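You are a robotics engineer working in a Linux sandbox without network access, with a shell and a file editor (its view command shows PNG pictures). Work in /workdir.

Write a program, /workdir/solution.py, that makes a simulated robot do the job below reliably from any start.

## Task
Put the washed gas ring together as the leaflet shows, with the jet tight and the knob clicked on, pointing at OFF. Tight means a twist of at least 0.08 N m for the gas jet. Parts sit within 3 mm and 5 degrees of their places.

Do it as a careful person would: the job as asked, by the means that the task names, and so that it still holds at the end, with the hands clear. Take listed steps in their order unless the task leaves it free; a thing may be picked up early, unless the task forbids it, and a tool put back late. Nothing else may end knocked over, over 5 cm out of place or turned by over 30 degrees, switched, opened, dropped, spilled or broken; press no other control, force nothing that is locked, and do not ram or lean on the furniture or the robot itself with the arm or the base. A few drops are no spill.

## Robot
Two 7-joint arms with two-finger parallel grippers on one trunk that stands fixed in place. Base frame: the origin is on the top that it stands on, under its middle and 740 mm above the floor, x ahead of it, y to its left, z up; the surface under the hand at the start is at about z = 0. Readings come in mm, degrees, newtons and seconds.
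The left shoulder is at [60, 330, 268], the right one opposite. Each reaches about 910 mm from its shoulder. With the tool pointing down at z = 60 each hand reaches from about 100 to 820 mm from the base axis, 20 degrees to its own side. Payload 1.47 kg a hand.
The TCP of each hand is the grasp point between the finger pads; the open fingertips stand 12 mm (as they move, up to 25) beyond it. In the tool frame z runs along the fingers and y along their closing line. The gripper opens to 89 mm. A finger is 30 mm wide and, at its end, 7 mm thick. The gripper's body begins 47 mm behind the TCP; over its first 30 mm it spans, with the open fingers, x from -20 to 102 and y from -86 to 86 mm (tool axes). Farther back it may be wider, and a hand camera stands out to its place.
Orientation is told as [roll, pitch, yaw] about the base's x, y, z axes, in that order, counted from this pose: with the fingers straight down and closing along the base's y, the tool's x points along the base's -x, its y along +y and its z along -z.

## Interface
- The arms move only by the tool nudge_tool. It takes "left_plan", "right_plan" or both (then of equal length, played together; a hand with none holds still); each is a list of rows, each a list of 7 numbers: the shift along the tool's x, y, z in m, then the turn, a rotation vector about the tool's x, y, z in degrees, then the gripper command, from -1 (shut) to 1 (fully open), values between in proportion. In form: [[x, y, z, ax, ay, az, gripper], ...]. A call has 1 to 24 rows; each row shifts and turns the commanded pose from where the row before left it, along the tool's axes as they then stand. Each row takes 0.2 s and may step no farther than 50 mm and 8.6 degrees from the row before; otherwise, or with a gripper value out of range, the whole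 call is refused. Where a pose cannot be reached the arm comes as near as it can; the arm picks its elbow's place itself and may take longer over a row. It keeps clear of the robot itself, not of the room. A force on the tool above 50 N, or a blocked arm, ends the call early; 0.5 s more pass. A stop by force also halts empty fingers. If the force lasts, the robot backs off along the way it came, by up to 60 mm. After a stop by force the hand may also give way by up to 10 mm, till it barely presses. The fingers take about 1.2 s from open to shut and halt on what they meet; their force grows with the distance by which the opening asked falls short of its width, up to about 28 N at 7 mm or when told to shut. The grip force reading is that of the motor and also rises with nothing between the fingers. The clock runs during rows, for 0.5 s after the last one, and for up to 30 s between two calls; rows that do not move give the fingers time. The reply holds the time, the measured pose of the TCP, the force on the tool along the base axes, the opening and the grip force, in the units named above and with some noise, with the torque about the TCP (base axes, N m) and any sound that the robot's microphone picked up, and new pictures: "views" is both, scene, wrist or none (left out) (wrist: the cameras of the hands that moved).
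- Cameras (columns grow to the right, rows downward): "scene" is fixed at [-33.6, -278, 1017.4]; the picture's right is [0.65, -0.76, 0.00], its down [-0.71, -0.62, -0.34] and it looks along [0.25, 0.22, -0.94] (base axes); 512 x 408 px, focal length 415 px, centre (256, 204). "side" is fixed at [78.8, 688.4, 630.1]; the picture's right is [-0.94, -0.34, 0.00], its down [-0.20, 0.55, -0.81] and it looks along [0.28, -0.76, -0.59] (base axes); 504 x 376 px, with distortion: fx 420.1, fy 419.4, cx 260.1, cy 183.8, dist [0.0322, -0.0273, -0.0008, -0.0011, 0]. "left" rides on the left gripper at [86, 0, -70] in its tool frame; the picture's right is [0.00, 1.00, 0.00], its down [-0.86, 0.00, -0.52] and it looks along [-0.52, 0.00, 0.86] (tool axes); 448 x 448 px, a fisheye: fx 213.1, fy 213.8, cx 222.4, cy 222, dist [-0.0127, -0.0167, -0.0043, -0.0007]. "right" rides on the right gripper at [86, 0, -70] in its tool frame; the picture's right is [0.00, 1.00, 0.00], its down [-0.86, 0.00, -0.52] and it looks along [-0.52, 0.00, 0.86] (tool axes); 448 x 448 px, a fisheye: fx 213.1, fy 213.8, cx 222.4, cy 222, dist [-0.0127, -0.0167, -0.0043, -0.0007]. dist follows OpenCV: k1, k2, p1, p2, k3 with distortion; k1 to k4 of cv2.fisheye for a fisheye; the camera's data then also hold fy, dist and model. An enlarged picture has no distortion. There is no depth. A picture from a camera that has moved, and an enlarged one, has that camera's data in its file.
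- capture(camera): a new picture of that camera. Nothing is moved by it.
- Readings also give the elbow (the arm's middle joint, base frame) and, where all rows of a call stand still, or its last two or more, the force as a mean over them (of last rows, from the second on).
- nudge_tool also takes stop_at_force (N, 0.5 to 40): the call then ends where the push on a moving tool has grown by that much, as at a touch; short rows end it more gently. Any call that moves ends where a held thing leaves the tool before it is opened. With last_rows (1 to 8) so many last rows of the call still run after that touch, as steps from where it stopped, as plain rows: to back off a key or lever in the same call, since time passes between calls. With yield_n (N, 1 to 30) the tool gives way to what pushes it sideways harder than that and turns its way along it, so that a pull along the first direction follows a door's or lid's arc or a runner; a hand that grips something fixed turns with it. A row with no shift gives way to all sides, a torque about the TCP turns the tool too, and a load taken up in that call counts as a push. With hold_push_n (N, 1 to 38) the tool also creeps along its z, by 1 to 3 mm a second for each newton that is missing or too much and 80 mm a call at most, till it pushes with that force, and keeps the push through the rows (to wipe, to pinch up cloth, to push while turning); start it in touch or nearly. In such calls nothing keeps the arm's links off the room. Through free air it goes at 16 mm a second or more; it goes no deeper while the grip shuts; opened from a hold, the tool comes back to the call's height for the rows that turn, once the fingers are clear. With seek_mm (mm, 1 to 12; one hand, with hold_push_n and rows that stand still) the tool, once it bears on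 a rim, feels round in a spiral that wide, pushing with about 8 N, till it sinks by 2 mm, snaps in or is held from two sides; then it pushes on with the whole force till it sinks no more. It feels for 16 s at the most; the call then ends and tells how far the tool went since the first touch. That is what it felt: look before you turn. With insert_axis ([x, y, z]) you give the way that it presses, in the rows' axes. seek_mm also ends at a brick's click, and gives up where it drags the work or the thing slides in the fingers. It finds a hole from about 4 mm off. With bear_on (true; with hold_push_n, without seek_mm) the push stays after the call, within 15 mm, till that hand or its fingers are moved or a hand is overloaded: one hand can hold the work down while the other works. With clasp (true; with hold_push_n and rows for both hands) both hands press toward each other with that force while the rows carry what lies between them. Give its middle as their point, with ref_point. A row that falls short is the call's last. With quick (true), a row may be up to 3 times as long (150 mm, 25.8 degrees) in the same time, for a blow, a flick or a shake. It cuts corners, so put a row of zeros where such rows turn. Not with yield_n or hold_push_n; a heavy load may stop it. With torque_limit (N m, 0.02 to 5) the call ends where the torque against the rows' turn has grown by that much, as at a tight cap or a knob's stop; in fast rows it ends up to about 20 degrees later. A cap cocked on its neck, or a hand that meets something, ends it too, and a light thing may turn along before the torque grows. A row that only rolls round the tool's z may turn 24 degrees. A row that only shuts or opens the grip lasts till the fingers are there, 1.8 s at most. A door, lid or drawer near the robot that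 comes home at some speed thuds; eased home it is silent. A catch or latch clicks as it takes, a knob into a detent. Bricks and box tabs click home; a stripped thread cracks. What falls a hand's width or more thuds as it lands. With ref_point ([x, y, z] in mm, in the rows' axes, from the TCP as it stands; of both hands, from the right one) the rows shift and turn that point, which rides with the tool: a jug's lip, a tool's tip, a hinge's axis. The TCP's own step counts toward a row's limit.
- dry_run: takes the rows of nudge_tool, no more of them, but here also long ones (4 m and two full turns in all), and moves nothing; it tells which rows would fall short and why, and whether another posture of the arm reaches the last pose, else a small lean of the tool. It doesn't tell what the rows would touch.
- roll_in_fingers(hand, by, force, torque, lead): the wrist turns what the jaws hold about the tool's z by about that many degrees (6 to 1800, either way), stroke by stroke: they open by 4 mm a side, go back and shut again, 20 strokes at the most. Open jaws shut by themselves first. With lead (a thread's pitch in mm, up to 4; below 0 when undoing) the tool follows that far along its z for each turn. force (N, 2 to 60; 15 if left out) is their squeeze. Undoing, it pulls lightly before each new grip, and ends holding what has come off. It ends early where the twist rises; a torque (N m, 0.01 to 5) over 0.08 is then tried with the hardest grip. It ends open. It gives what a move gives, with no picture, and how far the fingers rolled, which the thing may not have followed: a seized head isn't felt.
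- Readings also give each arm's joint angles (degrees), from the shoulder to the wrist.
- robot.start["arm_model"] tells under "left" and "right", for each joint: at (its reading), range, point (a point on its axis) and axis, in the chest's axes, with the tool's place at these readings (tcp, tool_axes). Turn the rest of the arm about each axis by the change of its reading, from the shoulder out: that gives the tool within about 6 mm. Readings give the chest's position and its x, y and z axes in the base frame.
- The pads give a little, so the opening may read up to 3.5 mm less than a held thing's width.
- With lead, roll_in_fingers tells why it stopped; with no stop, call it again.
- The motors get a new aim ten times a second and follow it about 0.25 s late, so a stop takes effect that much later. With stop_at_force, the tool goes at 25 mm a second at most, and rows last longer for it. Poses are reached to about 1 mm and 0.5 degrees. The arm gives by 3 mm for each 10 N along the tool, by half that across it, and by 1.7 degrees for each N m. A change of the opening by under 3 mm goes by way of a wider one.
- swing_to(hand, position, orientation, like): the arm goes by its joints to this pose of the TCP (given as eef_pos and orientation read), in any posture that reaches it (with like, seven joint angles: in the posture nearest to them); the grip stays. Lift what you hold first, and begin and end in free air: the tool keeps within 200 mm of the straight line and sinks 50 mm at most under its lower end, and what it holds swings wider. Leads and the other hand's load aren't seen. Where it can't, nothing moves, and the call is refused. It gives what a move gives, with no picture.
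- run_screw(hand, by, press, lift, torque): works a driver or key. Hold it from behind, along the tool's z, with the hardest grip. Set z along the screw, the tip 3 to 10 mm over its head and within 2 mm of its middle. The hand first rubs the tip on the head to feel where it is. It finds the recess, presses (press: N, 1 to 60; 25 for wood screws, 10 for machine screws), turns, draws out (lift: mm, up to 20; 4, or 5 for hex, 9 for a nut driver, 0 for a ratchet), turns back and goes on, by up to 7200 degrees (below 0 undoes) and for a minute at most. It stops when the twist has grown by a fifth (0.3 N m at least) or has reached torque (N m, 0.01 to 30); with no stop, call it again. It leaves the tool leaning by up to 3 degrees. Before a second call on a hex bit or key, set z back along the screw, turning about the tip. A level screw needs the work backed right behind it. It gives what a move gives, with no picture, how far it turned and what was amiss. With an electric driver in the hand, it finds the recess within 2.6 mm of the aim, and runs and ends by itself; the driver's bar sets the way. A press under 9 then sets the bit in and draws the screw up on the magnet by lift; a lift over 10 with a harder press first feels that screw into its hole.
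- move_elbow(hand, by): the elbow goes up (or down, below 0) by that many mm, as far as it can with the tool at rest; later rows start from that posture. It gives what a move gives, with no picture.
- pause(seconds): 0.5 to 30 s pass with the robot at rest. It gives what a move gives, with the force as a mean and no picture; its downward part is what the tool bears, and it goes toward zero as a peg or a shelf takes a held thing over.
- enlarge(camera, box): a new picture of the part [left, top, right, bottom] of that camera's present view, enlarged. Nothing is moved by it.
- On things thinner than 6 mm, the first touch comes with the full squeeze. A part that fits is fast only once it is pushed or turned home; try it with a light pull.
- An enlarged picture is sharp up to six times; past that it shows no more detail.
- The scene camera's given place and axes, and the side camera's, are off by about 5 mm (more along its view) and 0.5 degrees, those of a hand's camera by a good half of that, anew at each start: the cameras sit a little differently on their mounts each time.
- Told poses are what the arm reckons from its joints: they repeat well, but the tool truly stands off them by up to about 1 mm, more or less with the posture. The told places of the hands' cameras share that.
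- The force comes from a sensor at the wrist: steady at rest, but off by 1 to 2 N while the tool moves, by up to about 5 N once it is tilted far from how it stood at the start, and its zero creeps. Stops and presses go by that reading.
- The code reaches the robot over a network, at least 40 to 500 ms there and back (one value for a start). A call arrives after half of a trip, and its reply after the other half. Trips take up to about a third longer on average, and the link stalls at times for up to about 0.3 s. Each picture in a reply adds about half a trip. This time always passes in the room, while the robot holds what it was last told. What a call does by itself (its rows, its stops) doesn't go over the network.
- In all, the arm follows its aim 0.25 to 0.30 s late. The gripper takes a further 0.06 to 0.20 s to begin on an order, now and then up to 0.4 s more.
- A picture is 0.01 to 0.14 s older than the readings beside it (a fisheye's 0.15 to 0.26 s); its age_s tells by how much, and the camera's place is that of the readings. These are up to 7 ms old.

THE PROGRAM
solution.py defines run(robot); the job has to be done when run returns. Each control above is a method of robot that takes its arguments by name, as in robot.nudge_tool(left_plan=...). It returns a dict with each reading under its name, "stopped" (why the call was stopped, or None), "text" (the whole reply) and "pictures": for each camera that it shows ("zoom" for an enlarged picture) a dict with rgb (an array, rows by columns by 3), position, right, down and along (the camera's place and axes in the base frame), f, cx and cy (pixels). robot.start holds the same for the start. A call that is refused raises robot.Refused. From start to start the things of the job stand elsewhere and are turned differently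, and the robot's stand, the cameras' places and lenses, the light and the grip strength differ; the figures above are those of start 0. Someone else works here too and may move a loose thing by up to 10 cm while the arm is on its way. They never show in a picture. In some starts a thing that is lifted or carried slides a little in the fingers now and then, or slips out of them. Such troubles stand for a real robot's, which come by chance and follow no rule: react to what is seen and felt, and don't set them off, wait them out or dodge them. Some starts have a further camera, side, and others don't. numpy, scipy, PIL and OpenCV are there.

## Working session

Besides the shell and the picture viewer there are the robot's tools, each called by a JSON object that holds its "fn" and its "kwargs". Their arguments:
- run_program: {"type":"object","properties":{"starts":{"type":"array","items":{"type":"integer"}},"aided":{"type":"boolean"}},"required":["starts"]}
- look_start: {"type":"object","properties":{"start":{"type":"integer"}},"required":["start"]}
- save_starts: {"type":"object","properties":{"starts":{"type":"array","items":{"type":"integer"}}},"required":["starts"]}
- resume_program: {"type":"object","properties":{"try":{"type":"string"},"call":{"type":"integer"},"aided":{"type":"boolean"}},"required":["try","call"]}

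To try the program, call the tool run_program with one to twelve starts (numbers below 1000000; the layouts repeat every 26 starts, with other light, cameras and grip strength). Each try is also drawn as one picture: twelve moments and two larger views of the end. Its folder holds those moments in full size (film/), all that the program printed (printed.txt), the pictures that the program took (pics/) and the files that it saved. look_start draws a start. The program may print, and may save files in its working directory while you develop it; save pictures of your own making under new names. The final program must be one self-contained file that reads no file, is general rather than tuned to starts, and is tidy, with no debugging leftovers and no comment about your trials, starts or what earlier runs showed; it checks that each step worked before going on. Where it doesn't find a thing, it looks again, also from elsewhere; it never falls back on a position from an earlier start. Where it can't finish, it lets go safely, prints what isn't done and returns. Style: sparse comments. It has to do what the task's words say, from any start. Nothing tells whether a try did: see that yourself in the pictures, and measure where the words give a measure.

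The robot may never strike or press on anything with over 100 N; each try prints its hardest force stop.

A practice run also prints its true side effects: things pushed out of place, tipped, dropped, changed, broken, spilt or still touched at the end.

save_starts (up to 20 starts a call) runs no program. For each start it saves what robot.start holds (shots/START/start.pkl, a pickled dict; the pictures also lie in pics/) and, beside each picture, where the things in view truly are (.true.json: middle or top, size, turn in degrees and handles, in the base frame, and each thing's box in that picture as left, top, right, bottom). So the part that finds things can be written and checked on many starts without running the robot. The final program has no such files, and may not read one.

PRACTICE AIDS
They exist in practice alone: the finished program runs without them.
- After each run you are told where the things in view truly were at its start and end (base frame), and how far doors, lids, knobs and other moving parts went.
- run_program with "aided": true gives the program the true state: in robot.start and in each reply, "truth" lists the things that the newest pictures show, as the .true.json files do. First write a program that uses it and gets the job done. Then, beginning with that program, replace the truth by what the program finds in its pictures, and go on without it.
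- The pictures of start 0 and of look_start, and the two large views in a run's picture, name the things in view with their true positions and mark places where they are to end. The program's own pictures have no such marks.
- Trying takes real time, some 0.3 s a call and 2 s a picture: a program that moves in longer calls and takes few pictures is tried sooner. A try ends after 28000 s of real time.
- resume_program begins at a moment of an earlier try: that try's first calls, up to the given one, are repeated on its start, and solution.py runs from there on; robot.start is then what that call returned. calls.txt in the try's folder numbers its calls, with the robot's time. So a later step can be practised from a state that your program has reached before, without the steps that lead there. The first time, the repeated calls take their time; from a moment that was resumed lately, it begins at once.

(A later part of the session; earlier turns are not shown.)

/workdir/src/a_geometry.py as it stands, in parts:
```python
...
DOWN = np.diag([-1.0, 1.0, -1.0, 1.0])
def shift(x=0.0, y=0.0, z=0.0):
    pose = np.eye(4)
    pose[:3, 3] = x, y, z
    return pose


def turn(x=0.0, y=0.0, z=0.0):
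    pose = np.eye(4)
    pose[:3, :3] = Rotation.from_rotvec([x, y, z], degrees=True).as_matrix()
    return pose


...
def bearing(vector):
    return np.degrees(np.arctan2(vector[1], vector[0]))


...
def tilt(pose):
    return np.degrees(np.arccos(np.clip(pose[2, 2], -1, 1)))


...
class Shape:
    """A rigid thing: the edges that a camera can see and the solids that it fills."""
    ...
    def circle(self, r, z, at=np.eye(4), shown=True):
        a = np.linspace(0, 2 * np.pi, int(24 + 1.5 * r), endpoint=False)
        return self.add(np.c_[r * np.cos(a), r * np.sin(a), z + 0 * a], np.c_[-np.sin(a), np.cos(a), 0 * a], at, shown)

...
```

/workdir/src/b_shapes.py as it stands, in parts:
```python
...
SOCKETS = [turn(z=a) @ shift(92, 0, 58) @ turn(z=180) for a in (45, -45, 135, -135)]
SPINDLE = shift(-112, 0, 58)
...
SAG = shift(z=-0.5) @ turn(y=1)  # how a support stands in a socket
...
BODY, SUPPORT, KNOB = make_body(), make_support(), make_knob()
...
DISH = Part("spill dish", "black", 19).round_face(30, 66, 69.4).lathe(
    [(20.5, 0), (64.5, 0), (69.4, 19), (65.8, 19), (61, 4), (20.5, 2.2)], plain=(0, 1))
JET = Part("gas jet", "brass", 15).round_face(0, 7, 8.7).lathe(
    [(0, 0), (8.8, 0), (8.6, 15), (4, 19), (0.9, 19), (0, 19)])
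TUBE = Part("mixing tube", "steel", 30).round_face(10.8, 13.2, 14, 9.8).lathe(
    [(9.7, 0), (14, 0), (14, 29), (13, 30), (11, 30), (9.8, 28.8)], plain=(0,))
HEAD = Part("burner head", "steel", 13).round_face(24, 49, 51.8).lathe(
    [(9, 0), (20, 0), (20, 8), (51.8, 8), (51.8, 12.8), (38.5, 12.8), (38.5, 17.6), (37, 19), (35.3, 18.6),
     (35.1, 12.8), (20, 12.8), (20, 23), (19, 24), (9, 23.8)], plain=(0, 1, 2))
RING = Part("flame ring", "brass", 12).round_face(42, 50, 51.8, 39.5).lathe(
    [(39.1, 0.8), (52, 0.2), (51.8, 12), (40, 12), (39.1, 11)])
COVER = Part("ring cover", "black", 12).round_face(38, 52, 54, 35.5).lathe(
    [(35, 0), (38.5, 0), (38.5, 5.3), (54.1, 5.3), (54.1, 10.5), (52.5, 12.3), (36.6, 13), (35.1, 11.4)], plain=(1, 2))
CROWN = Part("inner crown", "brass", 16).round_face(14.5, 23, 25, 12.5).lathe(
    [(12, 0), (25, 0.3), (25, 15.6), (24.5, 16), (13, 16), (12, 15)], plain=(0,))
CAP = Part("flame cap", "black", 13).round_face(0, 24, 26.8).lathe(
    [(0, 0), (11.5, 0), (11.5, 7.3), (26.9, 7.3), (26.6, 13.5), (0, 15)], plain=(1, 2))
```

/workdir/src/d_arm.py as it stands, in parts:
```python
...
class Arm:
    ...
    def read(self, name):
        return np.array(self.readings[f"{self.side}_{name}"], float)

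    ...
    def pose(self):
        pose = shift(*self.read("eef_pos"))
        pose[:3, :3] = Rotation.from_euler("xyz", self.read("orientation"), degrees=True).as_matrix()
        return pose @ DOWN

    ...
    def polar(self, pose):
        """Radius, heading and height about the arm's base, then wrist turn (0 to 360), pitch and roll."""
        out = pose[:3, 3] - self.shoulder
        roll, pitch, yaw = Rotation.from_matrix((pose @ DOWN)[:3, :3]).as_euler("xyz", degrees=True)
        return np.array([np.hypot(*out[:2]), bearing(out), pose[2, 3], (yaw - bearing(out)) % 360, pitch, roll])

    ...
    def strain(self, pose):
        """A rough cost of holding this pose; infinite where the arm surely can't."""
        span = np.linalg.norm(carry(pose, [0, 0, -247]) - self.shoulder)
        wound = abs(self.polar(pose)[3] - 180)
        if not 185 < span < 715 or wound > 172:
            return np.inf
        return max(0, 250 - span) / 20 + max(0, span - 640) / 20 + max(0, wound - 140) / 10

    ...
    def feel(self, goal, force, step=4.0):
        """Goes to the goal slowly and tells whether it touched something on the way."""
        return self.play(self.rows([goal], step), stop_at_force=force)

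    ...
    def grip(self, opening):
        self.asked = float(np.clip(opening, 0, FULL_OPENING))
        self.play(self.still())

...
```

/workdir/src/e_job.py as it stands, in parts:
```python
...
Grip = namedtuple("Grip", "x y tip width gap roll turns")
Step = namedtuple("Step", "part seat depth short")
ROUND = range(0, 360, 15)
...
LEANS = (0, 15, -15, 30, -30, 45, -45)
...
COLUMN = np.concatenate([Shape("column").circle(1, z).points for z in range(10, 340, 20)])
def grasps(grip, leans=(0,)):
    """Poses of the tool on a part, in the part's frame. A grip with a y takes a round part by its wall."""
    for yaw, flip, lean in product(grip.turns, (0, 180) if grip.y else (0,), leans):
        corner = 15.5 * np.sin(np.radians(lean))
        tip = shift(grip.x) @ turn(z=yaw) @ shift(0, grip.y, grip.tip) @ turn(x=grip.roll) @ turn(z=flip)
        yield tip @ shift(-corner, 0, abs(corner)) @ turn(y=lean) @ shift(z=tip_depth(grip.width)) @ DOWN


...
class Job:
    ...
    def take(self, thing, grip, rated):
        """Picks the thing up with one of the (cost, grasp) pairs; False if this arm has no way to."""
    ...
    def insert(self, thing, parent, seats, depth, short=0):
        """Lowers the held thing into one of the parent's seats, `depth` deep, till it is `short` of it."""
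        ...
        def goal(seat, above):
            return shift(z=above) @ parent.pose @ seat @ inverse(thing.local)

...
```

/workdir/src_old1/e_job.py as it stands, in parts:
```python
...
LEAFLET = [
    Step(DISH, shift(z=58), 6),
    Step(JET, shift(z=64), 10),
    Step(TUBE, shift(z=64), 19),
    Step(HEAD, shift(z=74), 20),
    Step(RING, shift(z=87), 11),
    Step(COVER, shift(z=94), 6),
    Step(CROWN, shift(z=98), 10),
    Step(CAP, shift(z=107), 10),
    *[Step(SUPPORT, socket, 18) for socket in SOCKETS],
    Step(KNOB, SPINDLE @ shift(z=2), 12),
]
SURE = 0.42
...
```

```bash
cd /workdir && cat src/e_job.py
```

```text
# ---------------------------------------------------------------- the job

Grip = namedtuple("Grip", "x y tip width gap roll turns")
Step = namedtuple("Step", "part seat depth short")
ROUND = range(0, 360, 15)
GRIPS = {
    DISH: Grip(0, 63.1, 7, 6, 7, -16, ROUND),
    JET: Grip(0, 0, 3, 17.6, 8, 0, ROUND),
    TUBE: Grip(0, 0, 8, 28, 8, 0, ROUND),
    HEAD: Grip(0, 0, 14.5, 40, 3.5, 0, ROUND),
    RING: Grip(0, 43.9, 7, 16, 6, 0, ROUND),
    COVER: Grip(0, 42.7, 4.5, 22.6, 5, 0, ROUND),
    CROWN: Grip(0, 0, 10, 50, 6, 0, ROUND),
    CAP: Grip(0, 0, 6.5, 54, 6, 0, ROUND),
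    SUPPORT: Grip(8, 0, 50, 10, 8, 0, (0, 180)),
    KNOB: Grip(0, 0, 13.5, 11.6, 8, 0, (0, 180)),
}
LEANING_GRIPS = {
    **GRIPS,
    TUBE: GRIPS[TUBE]._replace(tip=5),
    CROWN: GRIPS[CROWN]._replace(tip=2),
    CAP: GRIPS[CAP]._replace(tip=2),
    SUPPORT: Grip(23, 0, 50, 62, 5, 0, (90, 270)),
    KNOB: Grip(0, 0, 2, 36, 8, 0, ROUND),
}
LEANS = (0, 15, -15, 30, -30, 45, -45)
LEAFLET = [
    Step(DISH, shift(z=58), 6, 0),
    Step(JET, shift(z=64), 10, 4),
    Step(TUBE, shift(z=64), 19, 0),
    Step(HEAD, shift(z=74), 20, 0),
    Step(RING, shift(z=87), 6, 0),
    Step(COVER, shift(z=94.5), 5, 0),
    Step(CROWN, shift(z=92), 6, 3),
    Step(CAP, shift(z=102), 6, 0),
    *[Step(SUPPORT, socket @ SAG, 19, 0) for socket in SOCKETS],
    Step(KNOB, SPINDLE @ shift(z=2), 12, 0),
]
FLAT = (2, 2, 0.01, 0.01, 0.01, 2)
LEAFLET_STAND = grid([120, -245, 0], [320, 265, 0], 15) @ np.array([[1, 0, 1.37], [0, 1, 0], [0, 0, 0]]) - (0, 0, 165)
COLUMN = np.concatenate([Shape("column").circle(1, z).points for z in range(10, 340, 20)])


def grasps(grip, leans=(0,)):
    """Poses of the tool on a part, in the part's frame. A grip with a y takes a round part by its wall."""
    for yaw, flip, lean in product(grip.turns, (0, 180) if grip.y else (0,), leans):
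        corner = 15.5 * np.sin(np.radians(lean))
        tip = shift(grip.x) @ turn(z=yaw) @ shift(0, grip.y, grip.tip) @ turn(x=grip.roll) @ turn(z=flip)
        yield tip @ shift(-corner, 0, abs(corner)) @ turn(y=lean) @ shift(z=tip_depth(grip.width)) @ DOWN


def square(centre, half, z=0.0):
    return grid([-half, -half, z], [half, half, z], 2 * half) + (*centre[:2], 0)


class Thing:
    """A part and where it is; it moves with its parent, which is another thing or an arm."""

    def __init__(self, part, local=None, parent=None):
        self.part, self.local, self.parent = part, local, parent
        self.lost = parent is None
        self.grip = None

    @property
    def pose(self):
        if self.parent is None:
            return self.local
        return None if self.parent.pose is None else self.parent.pose @ self.local

    def put(self, pose, parent=None):
        self.local, self.parent = pose if parent is None else inverse(parent.pose) @ pose, parent
        self.lost = False

    @property
    def points(self):
        return carry(self.pose, self.part.hull)


class Job:
    def __init__(self, robot):
        readings = dict(robot.start)
        self.robot = robot
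        self.arms = [Arm(robot, side, readings) for side in ("right", "left")]
        self.body, self.holder = Thing(BODY), Thing(HOLDER)
        self.things = [self.body, self.holder, *[Thing(SUPPORT, slot @ SAG, self.holder) for slot in SLOTS]]
        self.things += [Thing(step.part) for step in LEAFLET if step.part is not SUPPORT]
        self.done, self.bare, self.shunned = [], [], []
        self.scene_fix = np.eye(4)

    # -------- the room

    def others(self, thing):
        return [other for other in self.things if other is not thing and other.pose is not None]

    def obstacles(self, thing):
        clouds = [other.points for other in self.others(thing)]
        clouds += [COLUMN * (65, 65, 1) + (*arm.shoulder[:2], 0) for arm in self.arms]
        return np.concatenate([*clouds, COLUMN * (30, 30, 1), carry(self.body.pose, LEAFLET_STAND)])

    def over_body(self, pose):
        x, y = (inverse(self.body.pose) @ pose)[:2, 3]
        return -142 < x < 98 and abs(y) < 102

    def height(self):
        """The TCP's height at which the hand and its load pass over everything."""
        top, hang = 85, 35
        for thing in self.others(None):
            if thing.parent is self.arm:
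                hang = max(hang, self.arm.pose[2, 3] - thing.points[:, 2].min())
            else:
                top = max(top, thing.points[:, 2].max())
        return top + hang + 15

    def travel(self, goal):
        self.arm.travel(goal, self.height())

    def choose(self, options, opening, thing):
        """The cheapest of the (cost, tool, floor, answer) options that leaves the hand room and is in reach."""
        arm, hand, points, rated = self.arm, hand_shape(opening, True), self.obstacles(thing), []
        for cost, tool, floor, answer in options:
            cost += arm.strain(tool) + abs(arm.polar(tool)[3] - arm.wound) / 200
            if np.isfinite(cost) and lowest(hand, tool) > floor:
                room = min(clearance(hand, shift(z=z) @ tool, points) for z in (0, 30, 60))
                if room > 0.2:
                    cost += sum(3 for other in self.shunned if np.abs(untwist(inverse(other) @ tool)).max() < 20)
                    rated.append((cost + 8 / room, tool, answer))
        for _, tool, answer in sorted(rated, key=lambda item: item[0])[:14]:
            if arm.can_follow([*arm.route(shift(z=55) @ tool, self.height()), tool]):
                return answer
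        return None

    # -------- looking

    def view(self, thing, margin):
        points = thing.points
        view = self.arm.look(np.concatenate([points + offset for offset in square((0, 0), margin)]))
        view.hiding += [(other.part, other.pose) for other in self.others(thing) if apart(other.pose, thing.pose) < 220]
        return view

    def scene_views(self):
        for arm in self.arms:
            arm.park()
        whole = View(self.robot.capture(camera="scene")["pictures"]["scene"])
        if self.body.pose is None:
            return [(whole, (400, 0), 500)]
        whole.pose, views = self.scene_fix @ whole.pose, []
        for centre in grid([-250, -265], [40, 265], 300) + self.body.pose[:2, 3]:
            views.append((View(enlarged(self.robot, "scene", whole, square(centre, 190)), whole.pose), centre, 230))
        return views

    def hand_views(self, centre):
        """A view of the table round the centre from a hand's camera, if one can get there."""
        for arm in self.arms:
            aims = [(back / 60, shift(*centre[:2], 250) @ turn(z=yaw) @ shift(-back) @ DOWN)
                    for yaw in range(0, 360, 30) for back in (30, 80, 130, 180)]
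            aims = [(cost + arm.strain(aim) + abs(arm.polar(aim)[3] - arm.wound) / 200, aim) for cost, aim in aims
                    if np.hypot(*aim[:2, 3]) > 170 and arm.polar(aim)[0] > 200 and 40 < aim[0, 3] < 480]
            for cost, aim in sorted(aims, key=lambda item: item[0])[:3]:
                if np.isfinite(cost):
                    self.use(arm)
                    if arm.can_follow(arm.route(aim, 250)):
                        arm.asked = FULL_OPENING
                        arm.travel(aim, 250)
                        return [(arm.look(square(centre, 150)), centre, 200)]
        return []

    def recognise(self, thing, views):
        """Takes the best sighting on the table that isn't another thing as the thing's place."""
        part, sure = thing.part, 0.42
        if thing is self.holder:
            part, sure = make_holder([other.local for other in self.things if other.parent is thing]), 0.36
        fits = [found for view, centre, radius in views for found in spot(view, part, centre, radius)]
        for found in sorted(fits, key=lambda found: -found.score):
            if found.score > sure and (thing is self.body or not self.over_body(found.pose)):
                thing.put(found.pose)
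                return True
        return False

    def search(self, things):
        """Looks for the things where they were, from the scene camera, and then from place to place."""
        middle = (400, -100) if self.body.pose is None else self.body.pose[:2, 3]
        places = list(grid([-300, -330], [60, 330], 220) + middle)
        places.sort(key=lambda place: np.linalg.norm(place - self.arms[0].shoulder[:2]))
        for place in [*(thing.pose[:2, 3] for thing in things if thing.pose is not None), None, *places]:
            views = self.scene_views() if place is None else self.hand_views(place)
            things = [thing for thing in things if not self.recognise(thing, views)]
            if not things:
                return
        raise Trouble("cannot find the " + " or the ".join(thing.part.name for thing in things))

    def use(self, arm):
        """Gives the bench to this arm; the first time, its camera is calibrated on the body."""
        for other in self.arms:
            if other is not arm:
                other.park()
        self.arm = arm
        arm.raise_elbow()
        if not arm.calibrated and not self.body.lost:
            self.calibrate()

    def calibrate(self):
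        arm, views = self.arm, []
        arm.asked = FULL_OPENING
        for k, wrist in enumerate((50, 115, 180, 245, 310)[::1 if arm.wound < 180 else -1]):
            place = arm.polar(self.body.pose @ shift(-20, 45 * (-1) ** k, max(170, self.height())))
            arm.travel(arm.unpolar([min(place[0], 620), *place[1:3], wrist, 0, 0]), place[2])
            views.append(arm.look(carry(self.body.pose, square((-20, 0), 100, 58))))
            views[-1].hiding += [(other.part, other.pose) for other in self.done]
        rough = [pose for _, pose in find(views[0], BODY, self.body.pose[:2, 3], 80, most=2)]
        starts = [pose @ shift(z=z) @ turn(z=a) for pose, z, a in product(rough, range(-12, 13, 4), range(-2, 3))]
        fits = [fit(views[:1], BODY, pose, (4, 4, 3, 0.5, 0.5, 1), 8) for pose in starts]
        first = max(fits, key=lambda found: found.score, default=Fit(self.body.pose, 0, 0, []))
        fits = [fit([view], BODY, level(first.pose), (5, 5, 2, 0.5, 0.5, 1), 14) for view in views]
        fits = [found for found in fits if found.score > max(0.45, 0.8 * first.score)]
        if len(fits) < 3:
            raise Trouble("cannot make out the gas ring's body")
        correction, pose = calibrate(fits, level(first.pose, 0))
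        arm.lens, arm.calibrated = arm.lens @ correction, True
        self.scene_fix = shift(*(pose - self.body.pose)[:2, 3]) @ self.scene_fix
        self.body.put(pose)
        arm.raise_elbow()

    def sight(self, thing, doubt=5):
        """Refines the place of a thing that stands under the hand."""
        view = self.view(thing, doubt + 3)
        fits = [fit([view], thing.part, thing.pose, FLAT, 5)]
        if doubt > 5 and tilt(thing.pose) < 3:
            turns = bearing(thing.pose[:2, 0]) + (np.arange(-6, 7, 3) if len(thing.part.turns) > 1 else np.zeros(1))
            for _, pose in find(view, thing.part, thing.pose[:2, 3], doubt, thing.pose[2, 3], turns, 1):
                pose = turned_to_mark(view, pose) if thing.part is KNOB else pose
                fits.append(fit([view], thing.part, pose @ inverse(level(thing.pose)) @ thing.pose, FLAT, 3))
        found = max(fits, key=lambda found: found.score)
        if found.score < 0.4:
            (thing.parent if thing.parent is self.holder else thing).lost = True
            raise Trouble(f"the {thing.part.name} is not where it was")
        thing.put(found.pose, thing.parent)

    def holds(self, thing):
        return thing.parent is self.arm and self.arm.width > max(thing.grip.width - 4.5, 2)

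    def inspect_load(self, thing):
        """Measures how the thing sits in the fingers, where it may have slid or swung; False if it can't."""
        if not self.holds(thing):
            raise Trouble(f"the {thing.part.name} has slipped out of the fingers")
        view, tool, freedom = self.view(thing, 10), self.arm.pose, (2, 2, 1, 2, 2, 2)
        found = fit([view], thing.part, thing.pose, freedom, 4)
        if found.score < 0.55:
            pads = tool @ shift(z=tip_depth(thing.grip.width) - 4)
            for drop, swing in product((0, 3, 6, 10, 14), (0, -7, 7, -15, 15, -25, 25)):
                start = pads @ turn(y=swing) @ inverse(pads) @ shift(z=-drop) @ thing.pose
                other = fit([view], thing.part, start, freedom, 3)
                found = other if other.score > found.score + 0.02 else found
        if found.score > 0.36:
            thing.put(found.pose, self.arm)
        return found.score > 0.36

    def is_seated(self, thing, step):
        seat = self.body.pose @ step.seat
        thing.put(seat if len(GRIPS[thing.part].turns) == 2 else seat @ turn(z=bearing(thing.pose[:2, 0])), self.body)
        view = self.view(thing, 10)
        found = fit([view], thing.part, thing.pose, (1, 1, 2, 2, 2, 3), 4)
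        off = untwist(inverse(thing.pose) @ found.pose)
        if thing.part is KNOB:
            off[5] = max(abs(off[5]), abs(untwist(inverse(seat) @ turned_to_mark(view, found.pose))[5]) - 10)
        deep = off[2] < (1.6 if thing.part in (JET, KNOB) else 2.8)
        thing.lost = not (found.score > 0.4 and deep and np.hypot(*off[:2]) < 2.8 and np.abs(off[3:]).max() < 4.5)
        return not thing.lost

    # -------- handling

    def take(self, thing, grip, rated):
        """Picks the thing up with one of the (cost, grasp) pairs; False if this arm has no way to."""
        arm, opening, doubt = self.arm, grip.width + 2 * grip.gap, 20
        for _ in range(3):
            floor = thing.points[:, 2].min() + 0.5
            grasp = self.choose([(cost, thing.pose @ each, floor, each) for cost, each in rated], opening, thing)
            if grasp is None:
                return False
            arm.asked, thing.grip, was = opening, grip, thing.pose
            self.travel(shift(z=55) @ was @ grasp)
            self.sight(thing, doubt)
            if np.abs(untwist(inverse(was) @ thing.pose)).max() < 6 and arm.can_follow([thing.pose @ grasp]):
                break
        else:
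            return False
        clear = thing.points[:, 2].max() - lowest(hand_shape(opening), thing.pose @ grasp) + 5
        arm.follow([shift(z=55) @ thing.pose @ grasp, shift(z=clear) @ thing.pose @ grasp])
        self.sight(thing)
        self.shunned.append(thing.pose @ grasp)
        arm.follow([shift(z=clear) @ thing.pose @ grasp])
        if arm.feel(thing.pose @ grasp, 8, 2.5):
            raise Trouble(f"the fingers met something over the {thing.part.name}")
        arm.grip(0)
        if not max(grip.width - 4.5, 2) < arm.width < grip.width + 2.5:
            raise Trouble(f"the fingers missed the {thing.part.name}")
        self.shunned.pop()
        if thing.parent is None:
            self.bare.append(thing.pose)
        thing.put(thing.pose, arm)
        arm.follow([shift(z=clear + 15) @ arm.aim], 10)
        if not self.inspect_load(thing):
            raise Trouble(f"the {thing.part.name} sits badly in the fingers")
        return True

    def release(self, thing, parent):
        self.arm.grip(thing.grip.width + min(2 * thing.grip.gap, 7))
        thing.put(thing.pose, parent)
        self.arm.rise(40, 15)

    def insert(self, thing, parent, seats, depth, short=0):
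        """Lowers the held thing into one of the parent's seats, `depth` deep, till it is `short` of it."""
        arm = self.arm

        def goal(seat, above):
            return shift(z=above) @ parent.pose @ seat @ inverse(thing.local)

        def stuck():
            return thing.pose[2, 3] > (parent.pose @ seat)[2, 3] + short + 1.5

        seat = self.choose([(0, goal(seat, short + 3), 0, seat) for seat in seats], thing.grip.width + 6, thing)
        if seat is None:
            raise Trouble(f"the arm cannot bring the {thing.part.name} to its place")
        self.travel(goal(seat, depth + 18))
        for _ in range(3):
            self.sight(parent)
            if not self.inspect_load(thing):
                break
            arm.follow([goal(seat, depth + 18)])
            arm.feel(goal(seat, depth + 3), 8) or arm.feel(goal(seat, -5), 8, 1.0)
            if stuck() and self.inspect_load(thing) and stuck():
                arm.push(12, seek_mm=3)
            if not self.holds(thing):
                break
            if not stuck() or self.inspect_load(thing) and not stuck():
                return
            arm.follow([shift(z=goal(seat, depth + 18)[2, 3] - arm.aim[2, 3]) @ arm.aim], 10)
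        raise Trouble(f"the {thing.part.name} does not go into its place")

    def tighten(self):
        for _ in range(3):
            reply = self.robot.roll_in_fingers(hand=self.arm.side, by=1800, force=15, torque=0.15, lead=1.0)
            stopped = self.arm.note(reply)
            if stopped and "torque" in stopped:
                return
        raise Trouble("the gas jet does not tighten")

    def click_on(self):
        if not self.arm.heard:
            self.arm.push(25)

    def seat(self, thing, step):
        turns = GRIPS[thing.part].turns
        seats = [step.seat @ turn(z=yaw) for yaw in turns] if len(turns) > 2 else [step.seat]
        self.arm.heard.clear()
        self.insert(thing, self.body, seats, step.depth, step.short)
        if thing.part is JET:
            self.tighten()
        if thing.part is KNOB:
            self.click_on()
        self.release(thing, self.body)
        if not self.is_seated(thing, step):
            raise Trouble(f"the {thing.part.name} does not sit right")

    def free_spots(self, thing):
        """(cost, pose) pairs of bare spots on the table where the main hand can take the thing from above."""
        points, spots = self.obstacles(thing)[:, :2], []
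        size = np.linalg.norm(thing.part.hull[:, :2], axis=1).max()
        known = [shift(*pose[:2, 3]) for pose in self.bare]
        for k, pose in enumerate(known + [self.body.pose @ shift(*p) for p in grid([-270, -280], [40, 280], 20)]):
            room = np.linalg.norm(points - pose[:2, 3], axis=1).min() - size
            radius, heading = self.arms[0].polar(pose)[:2]
            if room > 15 and not self.over_body(pose) and 270 < radius < 600 and np.hypot(*pose[:2, 3]) > 220:
                cost = apart(pose, thing.pose) / 300 + 60 / min(room, 70) + (k >= len(known))
                spots.append((cost, shift(*pose[:2, 3]) @ turn(z=heading)))
        spots.sort(key=lambda spot: spot[0])
        return [(cost, pose @ turn(z=side * yaw)) for (cost, pose), side, yaw
                in product(spots[:3] + spots[3:40:8], (1, -1), range(30, 151, 20))]

    def set_down(self, thing):
        """Stands the held thing where the main hand can take it from above."""
        arm = self.arm
        if thing.part is SUPPORT:
            taken = [other.local for other in self.things if other.parent is self.holder]
            slots = [slot @ SAG for slot in SLOTS if all(apart(slot, other) > 20 for other in taken)]
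            self.insert(thing, self.holder, [max(slots, key=lambda slot: arm.polar(self.holder.pose @ slot)[0])], 20)
            return self.release(thing, self.holder)
        options = [(cost, pose @ inverse(thing.local), 0, pose) for cost, pose in self.free_spots(thing)]
        pose = self.choose(options, thing.grip.width + 7, thing)
        if pose is None:
            raise Trouble(f"no room to put the {thing.part.name} down")
        self.travel(shift(z=40) @ pose @ inverse(thing.local))
        seen = self.inspect_load(thing)
        tool = pose @ inverse(thing.local)
        arm.feel(shift(z=5) @ tool, 6, 3.0) or arm.feel(shift(z=-6) @ tool, 6, 1.0)
        self.release(thing, None)
        if seen and thing.pose[2, 3] < 4:
            thing.put(level(thing.pose, 0))
        else:
            thing.lost = True

    def bring_out(self, thing):
        """Moves a thing that the main hand can't take from above, with a leaning grip or with the other hand."""
        grip = LEANING_GRIPS[thing.part]
        for arm in self.arms:
            self.use(arm)
            if self.take(thing, grip, [(tilt(grasp @ DOWN) / 10, grasp) for grasp in grasps(grip, LEANS)]):
                return self.set_down(thing)
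        raise Trouble(f"cannot reach the {thing.part.name}")

    def back_off(self, thing):
        """Clears the hand after a trouble, unless it holds the thing."""
        if not self.holds(thing):
            if thing.parent is not self.holder:
                thing.put(thing.pose)
            (thing.parent or thing).lost = True
            if thing.grip:
                self.arm.grip(max(self.arm.width + 6, thing.grip.width + 2 * thing.grip.gap))
        self.arm.rise(30, 15)

    def fit_part(self, step):
        spare = [thing for thing in self.things if thing.part is step.part and thing not in self.done]
        thing = max(spare, key=lambda thing: self.arms[0].polar(thing.pose)[0])
        grip, why = GRIPS[step.part], None
        if thing.parent is self.holder and len(spare) == len(SLOTS):
            self.holder.lost = True
        rated = [(tilt(grasp @ DOWN) / 10, grasp) for grasp in grasps(grip)]
        if len(grip.turns) == 2:
            rated = [(self.arms[0].strain(self.body.pose @ step.seat @ grasp) + 3.5 * k * (step.part is SUPPORT), grasp)
                     for k, (_, grasp) in enumerate(rated)]
        for _ in range(8):
            try:
                if self.holds(thing):
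                    self.set_down(thing)
                lost = [other for other in self.things if other.lost]
                if lost:
                    self.search(lost)
                self.use(self.arms[0])
                if self.take(thing, grip, rated):
                    self.seat(thing, step)
                    return self.done.append(thing)
                self.bring_out(thing)
            except Trouble as trouble:
                why = trouble
                self.back_off(thing)
        raise Trouble(why)

    def work(self):
        self.search([self.body])
        self.arms.sort(key=lambda arm: np.linalg.norm(arm.shoulder[:2] - self.body.pose[:2, 3]))
        self.use(self.arms[0])
        self.search([thing for thing in self.things if thing.lost])
        for step in LEAFLET:
            self.fit_part(step)

    def leave(self):
        for thing in self.things:
            if self.holds(thing):
                try:
                    self.set_down(thing)
                except Trouble:
                    self.arm.feel(shift(z=-self.arm.aim[2, 3]) @ self.arm.aim, 6, 2.0)
                    self.release(thing, None)
        for arm in self.arms:
            with suppress(Trouble):
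                arm.park()


def run(robot):
    job = Job(robot)
    try:
        job.work()
    except (Trouble, robot.Refused) as trouble:
        print(f"Stopped: {trouble}. Not fitted:", ", ".join(step.part.name for step in LEAFLET[len(job.done):]))
    else:
        print("The gas ring is together.")
    job.leave()
```

```bash
cd /workdir && cat z_debug.py build.sh lg.py layouts.py; ls runs; ls shots
```

```text
# ================= DEBUG (not part of the final program)
import time as _time, traceback as _tb, pickle as _pickle
np.set_printoptions(suppress=True, precision=2, linewidth=200)
_LOG = []
_N = [0]
_J = [None]


def _log(*a):
    t = _J[0].arms[0].readings.get("t", 0) if _J[0] else 0
    with open("log.txt", "a") as f:
        print(f"[{_N[0]:3d} {t:6.1f}]", *a, file=f)


class _Robot:
    def __init__(self, robot):
        self._r, self.start, self.Refused = robot, robot.start, robot.Refused

    def __getattr__(self, name):
        def call(**k):
            r = getattr(self._r, name)(**k)
            _N[0] += 1
            opts = {a: b for a, b in k.items() if "plan" not in a}
            side = "left" if "left_plan" in k or k.get("hand") == "left" else "right"
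            if name == "dry_run":
                if "short" in r["text"]:
                    _log("   dry_run", side, r["text"][:230].replace("\n", " "))
            elif name not in ("enlarge", "capture"):
                extra = [l for l in r["text"].split("\n") if not re.match(r"(left_|right_|chest|t:|left joints|right joints)", l)]
                _log("  ", name, side[0], len(k.get(side + "_plan", [])), opts or "", np.array(r[side + "_eef_pos"]), np.array(r[side + "_orientation"]), "F", np.array(r[side + "_contact_force"]),
                     "T", np.array(r[side + "_wrist_torque"]), "w", r[side + "_grip_width"], "E", int(r[side + "_elbow"][2]), "|", " ".join(extra)[:400])
            return r
        return call


def _overlay(view, shape, pose, name):
    im = cv2.resize((255 * (view.rgb / 255) ** 0.7).astype(np.uint8), None, fx=1.5, fy=1.5, interpolation=cv2.INTER_CUBIC)
    P = carry(pose, shape.points)
    for u in view.project(P[view.sees(P, [(shape, pose)])]):
        cv2.circle(im, tuple(np.round(((u + .5) * 1.5 - .5) * 8).astype(int)), 7, (0, 255, 0), -1, cv2.LINE_AA, 3)
    cv2.imwrite(name, im[:, :, ::-1], [cv2.IMWRITE_JPEG_QUALITY, 88])


_fit0 = fit


def fit(views, shape, pose, freedom, reach=3.0):
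    import sys
    f = _fit0(views, shape, pose, freedom, reach)
    who = sys._getframe(1).f_code.co_name
    if who not in ("spot", "<listcomp>", "<genexpr>", "calibrate") and not (who == "inspect_load" and reach == 3):
        j = _J[0]
        rel = untwist(inverse(j.body.pose) @ f.pose) if j.body.pose is not None else ""
        _log(f" FIT {who} {shape.name} score {f.score:.2f} n {f.count} change(tool)", (lambda d: np.r_[j.arm.pose[:3, :3].T @ (f.pose[:3, 3] - pose[:3, 3]), j.arm.pose[:3, :3].T @ pose[:3, :3] @ d[3:]])(untwist(inverse(pose) @ f.pose)), "in body", rel)
        tag = f"f{_N[0]:03d}_{who}_{shape.name.split()[-1]}"
        _overlay(views[0], shape, f.pose, tag + ".jpg")
        v = views[0]
        _pickle.dump(dict(rgb=v.rgb.astype(np.float16), pose=v.pose, focal=v.focal, centre=v.centre, tool=j.arm.pose, width=j.arm.width, start=pose, end=f.pose, name=shape.name, body=j.body.pose,
                          hiding=[(s.name, p) for s, p in v.hiding]), open(tag + ".pkl", "wb"))
    return f


def _wrap(cls, name):
    old = getattr(cls, name)

    def new(self, *a, **k):
        def show(x):
            if isinstance(x, Thing):
                return x.part.name + ("" if x.pose is None else str(untwist(x.pose)))
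            if isinstance(x, Step):
                return x.part.name
            if isinstance(x, Arm):
                return x.side
            if isinstance(x, np.ndarray) and x.shape == (4, 4):
                return str(untwist(x))
            if isinstance(x, list) and x and isinstance(x[0], Thing):
                return str([t.part.name for t in x])
            if isinstance(x, (bool, type(None), float, int)) or isinstance(x, np.ndarray) and x.size < 4:
                return str(x)
            return "."
        _log(">", name, *map(show, a))
        try:
            r = old(self, *a, **k)
        except Trouble as e:
            _log("! TROUBLE in", name, e)
            raise
        _log("<", name, *[show(x) for x in a if isinstance(x, Thing)], "=", show(r))
        return r
    setattr(cls, name, new)


for _n in "search calibrate take seat release tighten click_on fit_part choose recognise hand_views back_off set_down bring_out insert is_seated leave stand_up hand_over".split():
    if hasattr(Job, _n):
        _wrap(Job, _n)
_spot0 = spot


def spot(view, part, centre, radius, *a, **k):
    fits = _spot0(view, part, centre, radius, *a, **k)
    good = [f for f in fits if f.score > 0.28]
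    if good:
        _log("   spot", part.name, [(round(float(f.score), 2), untwist(f.pose)[[0, 1, 2, 5]].round().tolist()) for f in good])
    return fits


_note0 = Arm.note


def _note(self, reply, slack=None):
    before = self.aim
    r = _note0(self, reply, slack)
    _log("      aim: step", untwist(self.aim)[:3] - untwist(before)[:3], "miss", self.pose[:3, 3] - self.aim[:3, 3], untwist(self.pose @ inverse(self.aim))[3:])
    return r


Arm.note = _note
_init0 = Job.__init__


def _init(self, robot):
    _init0(self, robot)
    _J[0] = self


Job.__init__ = _init
_run0 = run


def run(robot):
    try:
        _run0(_Robot(robot))
    except Exception:
        _log(_tb.format_exc())
        print(_tb.format_exc()[-200:])


def _save(job, index):
    parents = {id(t): ("t", i) for i, t in enumerate(job.things)}
    parents.update({id(a): ("a", i) for i, a in enumerate(job.arms)})
    arms = [{k: (v.__dict__ if k == "camera" else v) for k, v in a.__dict__.items() if k not in ("robot", "readings")} for a in job.arms]
    things = [(t.local, parents.get(id(t.parent)), t.lost, t.grip and tuple(t.grip)) for t in job.things]
    _pickle.dump(dict(arms=arms, things=things, index=index, arm=job.arms.index(job.arm), n=_N[0], done=[job.things.index(t) for t in job.done],
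                      extra={k: v for k, v in job.__dict__.items() if k in ("bare", "shunned", "scene_fix")}), open(f"state{index:02d}_{_N[0]}.pkl", "wb"))


def _load(robot, path):
    d = _pickle.load(open(path, "rb"))
    class R:
        start = _pickle.load(open("/workdir/shots/16/start.pkl", "rb"))
    job, readings = Job(R), dict(robot.start)
    job.robot = robot
    job.__dict__.update(d["extra"])
    for a, state in zip(job.arms, d["arms"]):
        a.__dict__.update(state); a.robot, a.readings = robot, readings
        a.camera = View.__new__(View); a.camera.__dict__.update(state["camera"])
    job.arm = job.arms[d["arm"]]
    for t, (local, p, lost, grip) in zip(job.things, d["things"]):
        t.local, t.lost, t.grip, t.parent = local, lost, grip and Grip(*grip), p and (job.things if p[0] == "t" else job.arms)[p[1]]
    job.done = [job.things[i] for i in d["done"]]
    _J[0], _N[0] = job, d["n"]
    return job, d["index"]


_fit_part0 = Job.fit_part


def _fit_part(self, step):
    _save(self, len(self.done))
    return _fit_part0(self, step)


Job.fit_part = _fit_part
if "RESUME" in globals():
    def _run0(robot):
        job, index = _load(robot, RESUME)
        if "EXPERIMENT" in globals():
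            return EXPERIMENT(job)
        try:
            for step in LEAFLET[index:globals().get("UNTIL", 99)]:
                job.fit_part(step)
        except Trouble as e:
            print("Stopped", e)
        job.leave()
#!/bin/bash
# build.sh [extra files]: debug build;  build.sh final: clean build
cd /workdir
if [ "$1" = final ]; then cat src/*.py > solution.py; else cat src/*.py "$@" z_debug.py > solution.py; fi
python3 -m py_compile solution.py && wc -l solution.py
import sys,re
# lg.py run [from to] [-v]: compact log
a=[x for x in sys.argv[1:] if x[0]!='-']; v='-v' in sys.argv
import glob
f=glob.glob(f'/workdir/runs/{a[0]}*/log.txt')[0]
lo,hi=(int(a[1]),int(a[2])) if len(a)>2 else (0,10**6)
n=0
for l in open(f):
    m=re.match(r'\[\s*(\d+)',l)
    if m: n=int(m.group(1))
    if not lo<=n<=hi: continue
    if re.search(r'[<>] (recognise|choose|release)|< (fit_part|seat|take)|> (seat)',l): continue
    if 'move_elbow' in l and not v: continue
    if 'aim:' in l and '-a' not in sys.argv: continue
    if not v and ('spot ' in l or ('nudge_tool' in l and l.rstrip().endswith('|') and 'force' not in l and 'hold' not in l)): continue
    l=re.sub(r' +',' ',l.rstrip()).replace('[ ','[').replace('the force on the tool changed by as much as was asked; the commanded pose now lies on the','FORCE').replace('nudge_tool','nt').replace('change(tool)','d')
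    print(l[:260])
import json,numpy as np
def truth(s):
    T={}
    for c in ['scene','left','right','side']:
        try: d=json.load(open(f'/workdir/shots/{s}/pics/000_{c}.true.json'))
        except: continue
        for t in d['things']: T[(t['name'],tuple(t['centre']))]=t
    T=list(T.values())
    return T
BODY={1:(402,-175),6:(402,-375),10:(402,-375),13:(402,-375),20:(402,-175),25:(402,-375)}
def body(s):
    for t in truth(s):
        if t['name']=='gas ring body': return t['centre'][:2]
    return BODY[s]
if __name__=='__main__':
  for s in range(26):
    o=[]
    for t in truth(s):
        if t['name'] not in ('spill dish','mixing tube','burner head','flame ring','ring cover','inner crown','flame cap','pot support','gas jet','gas knob'): continue
        p=np.array(t['centre'][:2])
        if t['name']=='pot support': a=np.radians(t['yaw']); p=p+20*np.array([np.cos(a),np.sin(a)])
        r=np.linalg.norm(p-[60,-330]); l=np.linalg.norm(p-[60,330]); c=np.linalg.norm(p)
        okr=215<r<700; okl=215<l<600
        if not(okr or okl) or c<130 or (body(s)[1]<-300 and not okr): o.append(f"{t['name'].split()[1]}{[int(x) for x in p]} r{r:.0f} l{l:.0f} c{c:.0f}")
    print(s,body(s),'; '.join(o))
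003_start0
004_start0
005_start6
006_start0
007_start12
008_start0
009_start0
010_start0
010_start12
010_start19
010_start25
010_start3
010_start6
011_start16
012_start16
013_start16
014_start16
015_start42
016_start42
017_start42
018_start42
019_start42
020_start42
021_start26
021_start32
021_start38
021_start47
023_start26
023_start32
023_start38
023_start47
024_start32
0
1
10
11
12
13
14
15
16
17
18
19
2
20
21
22
23
24
25
26
27
28
29
3
30
31
32
33
34
35
36
37
38
4
47
5
6
7
8
9
```

```bash
cd /workdir && python3 layouts.py; python3 lg.py 023_start32 61 90 | cut -c1-250 | head -50
```

```text
0 [402.0, -75.0] crown[229, -367] r173 l717 c433; knob[103, 8] r341 l325 c103
1 (402, -175) tube[148, -438] r139 l773 c462; crown[207, -316] r148 l663 c378
2 [402.0, -75.0] cover[254, -276] r201 l636 c375; cap[83, -66] r265 l397 c106
3 [402.0, -75.0] crown[178, -310] r120 l651 c357; support[252, -408] r208 l764 c480
4 [402.0, -75.0] support[247, -396] r199 l751 c468
5 [402.0, -25.0] support[179, -357] r123 l698 c401; support[225, -358] r168 l709 c424; support[271, -358] r214 l721 c450
6 (402, -375) crown[187, -443] r170 l783 c481; jet[164, -330] r104 l668 c369; knob[158, -259] r121 l597 c303
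7 [402.0, -75.0] crown[169, -351] r111 l690 c390
8 [402.0, -175.0] crown[169, -352] r111 l691 c390
9 [402.0, -175.0] tube[108, -435] r115 l767 c448; cover[235, -362] r178 l714 c432
10 (402, -375) tube[109, -464] r143 l796 c477; crown[219, -380] r167 l728 c439; jet[158, -320] r99 l657 c357; knob[202, -212] r185 l560 c293
11 [402.0, -175.0] tube[248, -351] r189 l706 c430; cover[99, -462] r138 l793 c472
12 [352.0, -25.0] support[168, -336] r109 l676 c377; support[214, -343] r155 l691 c405; support[259, -350] r201 l709 c437; knob[28, 120] r451 l212 c123
13 (402, -375) crown[166, -406] r130 l744 c439; jet[188, -329] r128 l671 c379; knob[229, -253] r186 l607 c341
14 [352.0, -25.0] crown[97, -22] r310 l354 c99; support[202, -356] r145 l702 c410; support[248, -354] r190 l710 c433; jet[53, 93] r423 l237 c107
15 [402.0, -175.0] knob[82, -84] r247 l415 c117
16 [402.0, -175.0] 
17 [402.0, -25.0] support[247, -362] r191 l718 c439; knob[110, 42] r375 l292 c118
18 [352.0, -25.0] support[245, -338] r186 l694 c419; jet[118, -47] r289 l381 c127
19 [402.0, -25.0] tube[92, -40] r292 l371 c100; support[200, -336] r141 l681 c392; support[246, -344] r187 l700 c424; knob[100, 21] r353 l312 c102
20 (402, -175) cover[268, -362] r210 l723 c450; crown[148, -399] r112 l734 c426
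21 [352.0, -25.0] tube[85, 5] r336 l326 c85; support[212, -347] r153 l695 c408; support[258, -344] r199 l704 c431; knob[84, 98] r429 l233 c129
22 [352.0, -25.0] crown[81, -63] r268 l394 c103; support[205, -348] r147 l694 c405; support[251, -350] r193 l708 c432
23 [402.0, -25.0] support[237, -361] r180 l714 c433
24 [402.0, -125.0] tube[207, -452] r191 l796 c497; cover[268, -312] r209 l675 c411; knob[107, 41] r374 l293 c115
25 (402, -375) crown[163, -379] r114 l716 c413; jet[142, -266] r104 l602 c302; knob[225, -232] r192 l586 c323
[61 125.2] FIT is_seated spill dish score 0.83 n 327 d [0.12 -0.46 0.6 0.02 0.05 0.01] in body [0.12 0.27 57.29 0.04 -0.04 -44.84]
[61 125.2] < is_seated spill dish[411.97 -375.25 58. -0. -0. -44.81] = True
[61 125.2] > fit_part gas jet
[62 126.9] > take gas jet[164.01 -331.06 0. -0. 0. 0. ] . .
[62 126.9] > bring_out gas jet[164.01 -331.06 0. -0. 0. 0. ]
[63 128.0] > take gas jet[164.01 -331.06 0. -0. 0. 0. ] . .
[64 128.0] dry_run right right hand would fall short: row 7, 8 (row 7: the arm would meet the robot's body; short by 17.0 mm and 0.0 degrees; another posture of the arm reaches the last pose)
[65 128.0] dry_run right right hand would fall short: row 6, 7 (row 6: the arm would meet the robot's body; short by 17.0 mm and 0.0 degrees; another posture of the arm reaches the last pose)
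[66 128.0] dry_run right right hand would fall short: row 7, 8 (row 7: the arm would meet the robot's body; short by 17.0 mm and 0.0 degrees; another posture of the arm reaches the last pose)
[67 128.0] dry_run right right hand would fall short: row 7, 8 (row 7: the arm would meet the robot's body; short by 17.0 mm and 0.0 degrees; another posture of the arm reaches the last pose)
[68 128.0] dry_run right right hand would fall short: row 5, 6 (row 5: the arm would meet the robot's body; short by 21.0 mm and 0.0 degrees; another posture of the arm reaches the last pose)
[69 128.0] dry_run right right hand would fall short: row 5, 6 (row 5: the arm would meet the robot's body; short by 18.0 mm and 0.0 degrees; no clear posture reaches the last pose from here)
[70 128.0] dry_run right right hand would fall short: row 6, 7 (row 6: the arm would meet the robot's body; short by 18.0 mm and 0.0 degrees; no clear posture reaches the last pose from here)
[71 128.0] dry_run right right hand would fall short: row 6, 7 (row 6: the arm would meet the robot's body; short by 28.0 mm and 0.0 degrees; no clear posture reaches the last pose from here)
[72 128.0] dry_run right right hand would fall short: row 7, 8 (row 7: the arm would meet the robot's body; short by 18.0 mm and 0.0 degrees; no clear posture reaches the last pose from here)
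[73 128.0] dry_run right right hand would fall short: row 7, 8 (row 7: the arm would meet the robot's body; short by 17.0 mm and 0.0 degrees; another posture of the arm reaches the last pose)
[77 140.0] > calibrate
[90 175.1] < calibrate = None
[90 175.1] > take gas jet[164.01 -331.06 0. -0. 0. 0. ] . .
```

```bash
cd /workdir && python3 - <<'EOF'
import re
p='src/e_job.py'; s=open(p).read()
s=s.replace('Step = namedtuple("Step", "part seat depth short")','Step = namedtuple("Step", "part seat depth short beyond", defaults=(0, 5))')
s=s.replace("CROWN: Grip(0, 0, 10, 50, 6, 0, ROUND)","CROWN: Grip(0, 0, 10.5, 50, 6, 0, ROUND)")
s=s.replace("LEANS = (0, 15, -15, 30, -30, 45, -45)","LEANS = [(0, 0), *[(side * lean, side * back) for side in (1, -1) for lean, back in ((15, 0), (15, 8), (30, 0), (45, 0))]]")
s=s.replace('''    Step(DISH, shift(z=58), 6, 0),
    Step(JET, shift(z=64), 10, 4),
    Step(TUBE, shift(z=64), 19, 0),
    Step(HEAD, shift(z=74), 20, 0),
    Step(RING, shift(z=87), 6, 0),
    Step(COVER, shift(z=94.5), 5, 0),
    Step(CROWN, shift(z=92), 6, 3),
    Step(CAP, shift(z=102), 6, 0),
    *[Step(SUPPORT, socket @ SAG, 19, 0) for socket in SOCKETS],
    Step(KNOB, SPINDLE @ shift(z=2), 12, 0),
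''','''    Step(DISH, shift(z=58), 6),
    Step(JET, shift(z=64), 10, short=4),
    Step(TUBE, shift(z=64), 19),
    Step(HEAD, shift(z=74), 20),
    Step(RING, shift(z=87), 6),
    Step(COVER, shift(z=94.5), 5),
    Step(CROWN, shift(z=92), 6, short=3.8, beyond=-3.8),  # any lower, the opening fingers would lift the cover
    Step(CAP, shift(z=102), 6),
    *[Step(SUPPORT, socket @ SAG, 19) for socket in SOCKETS],
    Step(KNOB, SPINDLE @ shift(z=2), 12),
''')
s=s.replace('''def grasps(grip, leans=(0,)):''','''def grasps(grip, leans=LEANS[:1]):''')
s=s.replace('''    for yaw, flip, lean in product(grip.turns, (0, 180) if grip.y else (0,), leans):''','''    for yaw, flip, (lean, back) in product(grip.turns, (0, 180) if grip.y else (0,), leans):''')
s=s.replace("yield tip @ shift(-corner, 0, abs(corner))","yield tip @ shift(back - corner, 0, abs(corner))")
s=s.replace('''COLUMN = np.concatenate([Shape("column").circle(1, z).points for z in range(10, 340, 20)])''','''COLUMN = np.concatenate([Shape("column").circle(30, z).points / (30, 30, 1) for z in range(10, 340, 15)])
ARM_BASE = COLUMN * np.where(COLUMN[:, 2:] < 45, (84, 84, 1), (65, 65, 1))''')
s=s.replace("clouds += [COLUMN * (65, 65, 1) + (*arm.shoulder[:2], 0) for arm in self.arms]","clouds += [ARM_BASE + (*arm.shoulder[:2], 0) for arm in self.arms]")
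s=s.replace("def insert(self, thing, parent, seats, depth, short=0):","def insert(self, thing, parent, seats, depth, short=0, beyond=5):")
s=s.replace("arm.feel(goal(seat, depth + 3), 8) or arm.feel(goal(seat, -5), 8, 1.0)","arm.feel(goal(seat, depth + 3), 8) or arm.feel(goal(seat, -beyond), 8, 1.0)")
s=s.replace("self.insert(thing, self.body, seats, step.depth, step.short)","self.insert(thing, self.body, seats, *step[2:])")
s=s.replace('''            if self.take(thing, grip, [(tilt(grasp @ DOWN) / 10, grasp) for grasp in grasps(grip, LEANS)]):''','''            outward = turn(z=(arm.polar(thing.pose)[1] - bearing(thing.pose[:2, 0])) * (grip.turns is ROUND))
            if self.take(thing, grip, [(tilt(grasp @ DOWN) / 10, outward @ grasp) for grasp in grasps(grip, LEANS)]):''')
open(p,'w').write(s)
p='src/d_arm.py'; s=open(p).read()
s=s.replace("if not 185 < span < 715","if not 160 < span < 715")
open(p,'w').write(s)
EOF
./build.sh
```

```text
1339 solution.py
```

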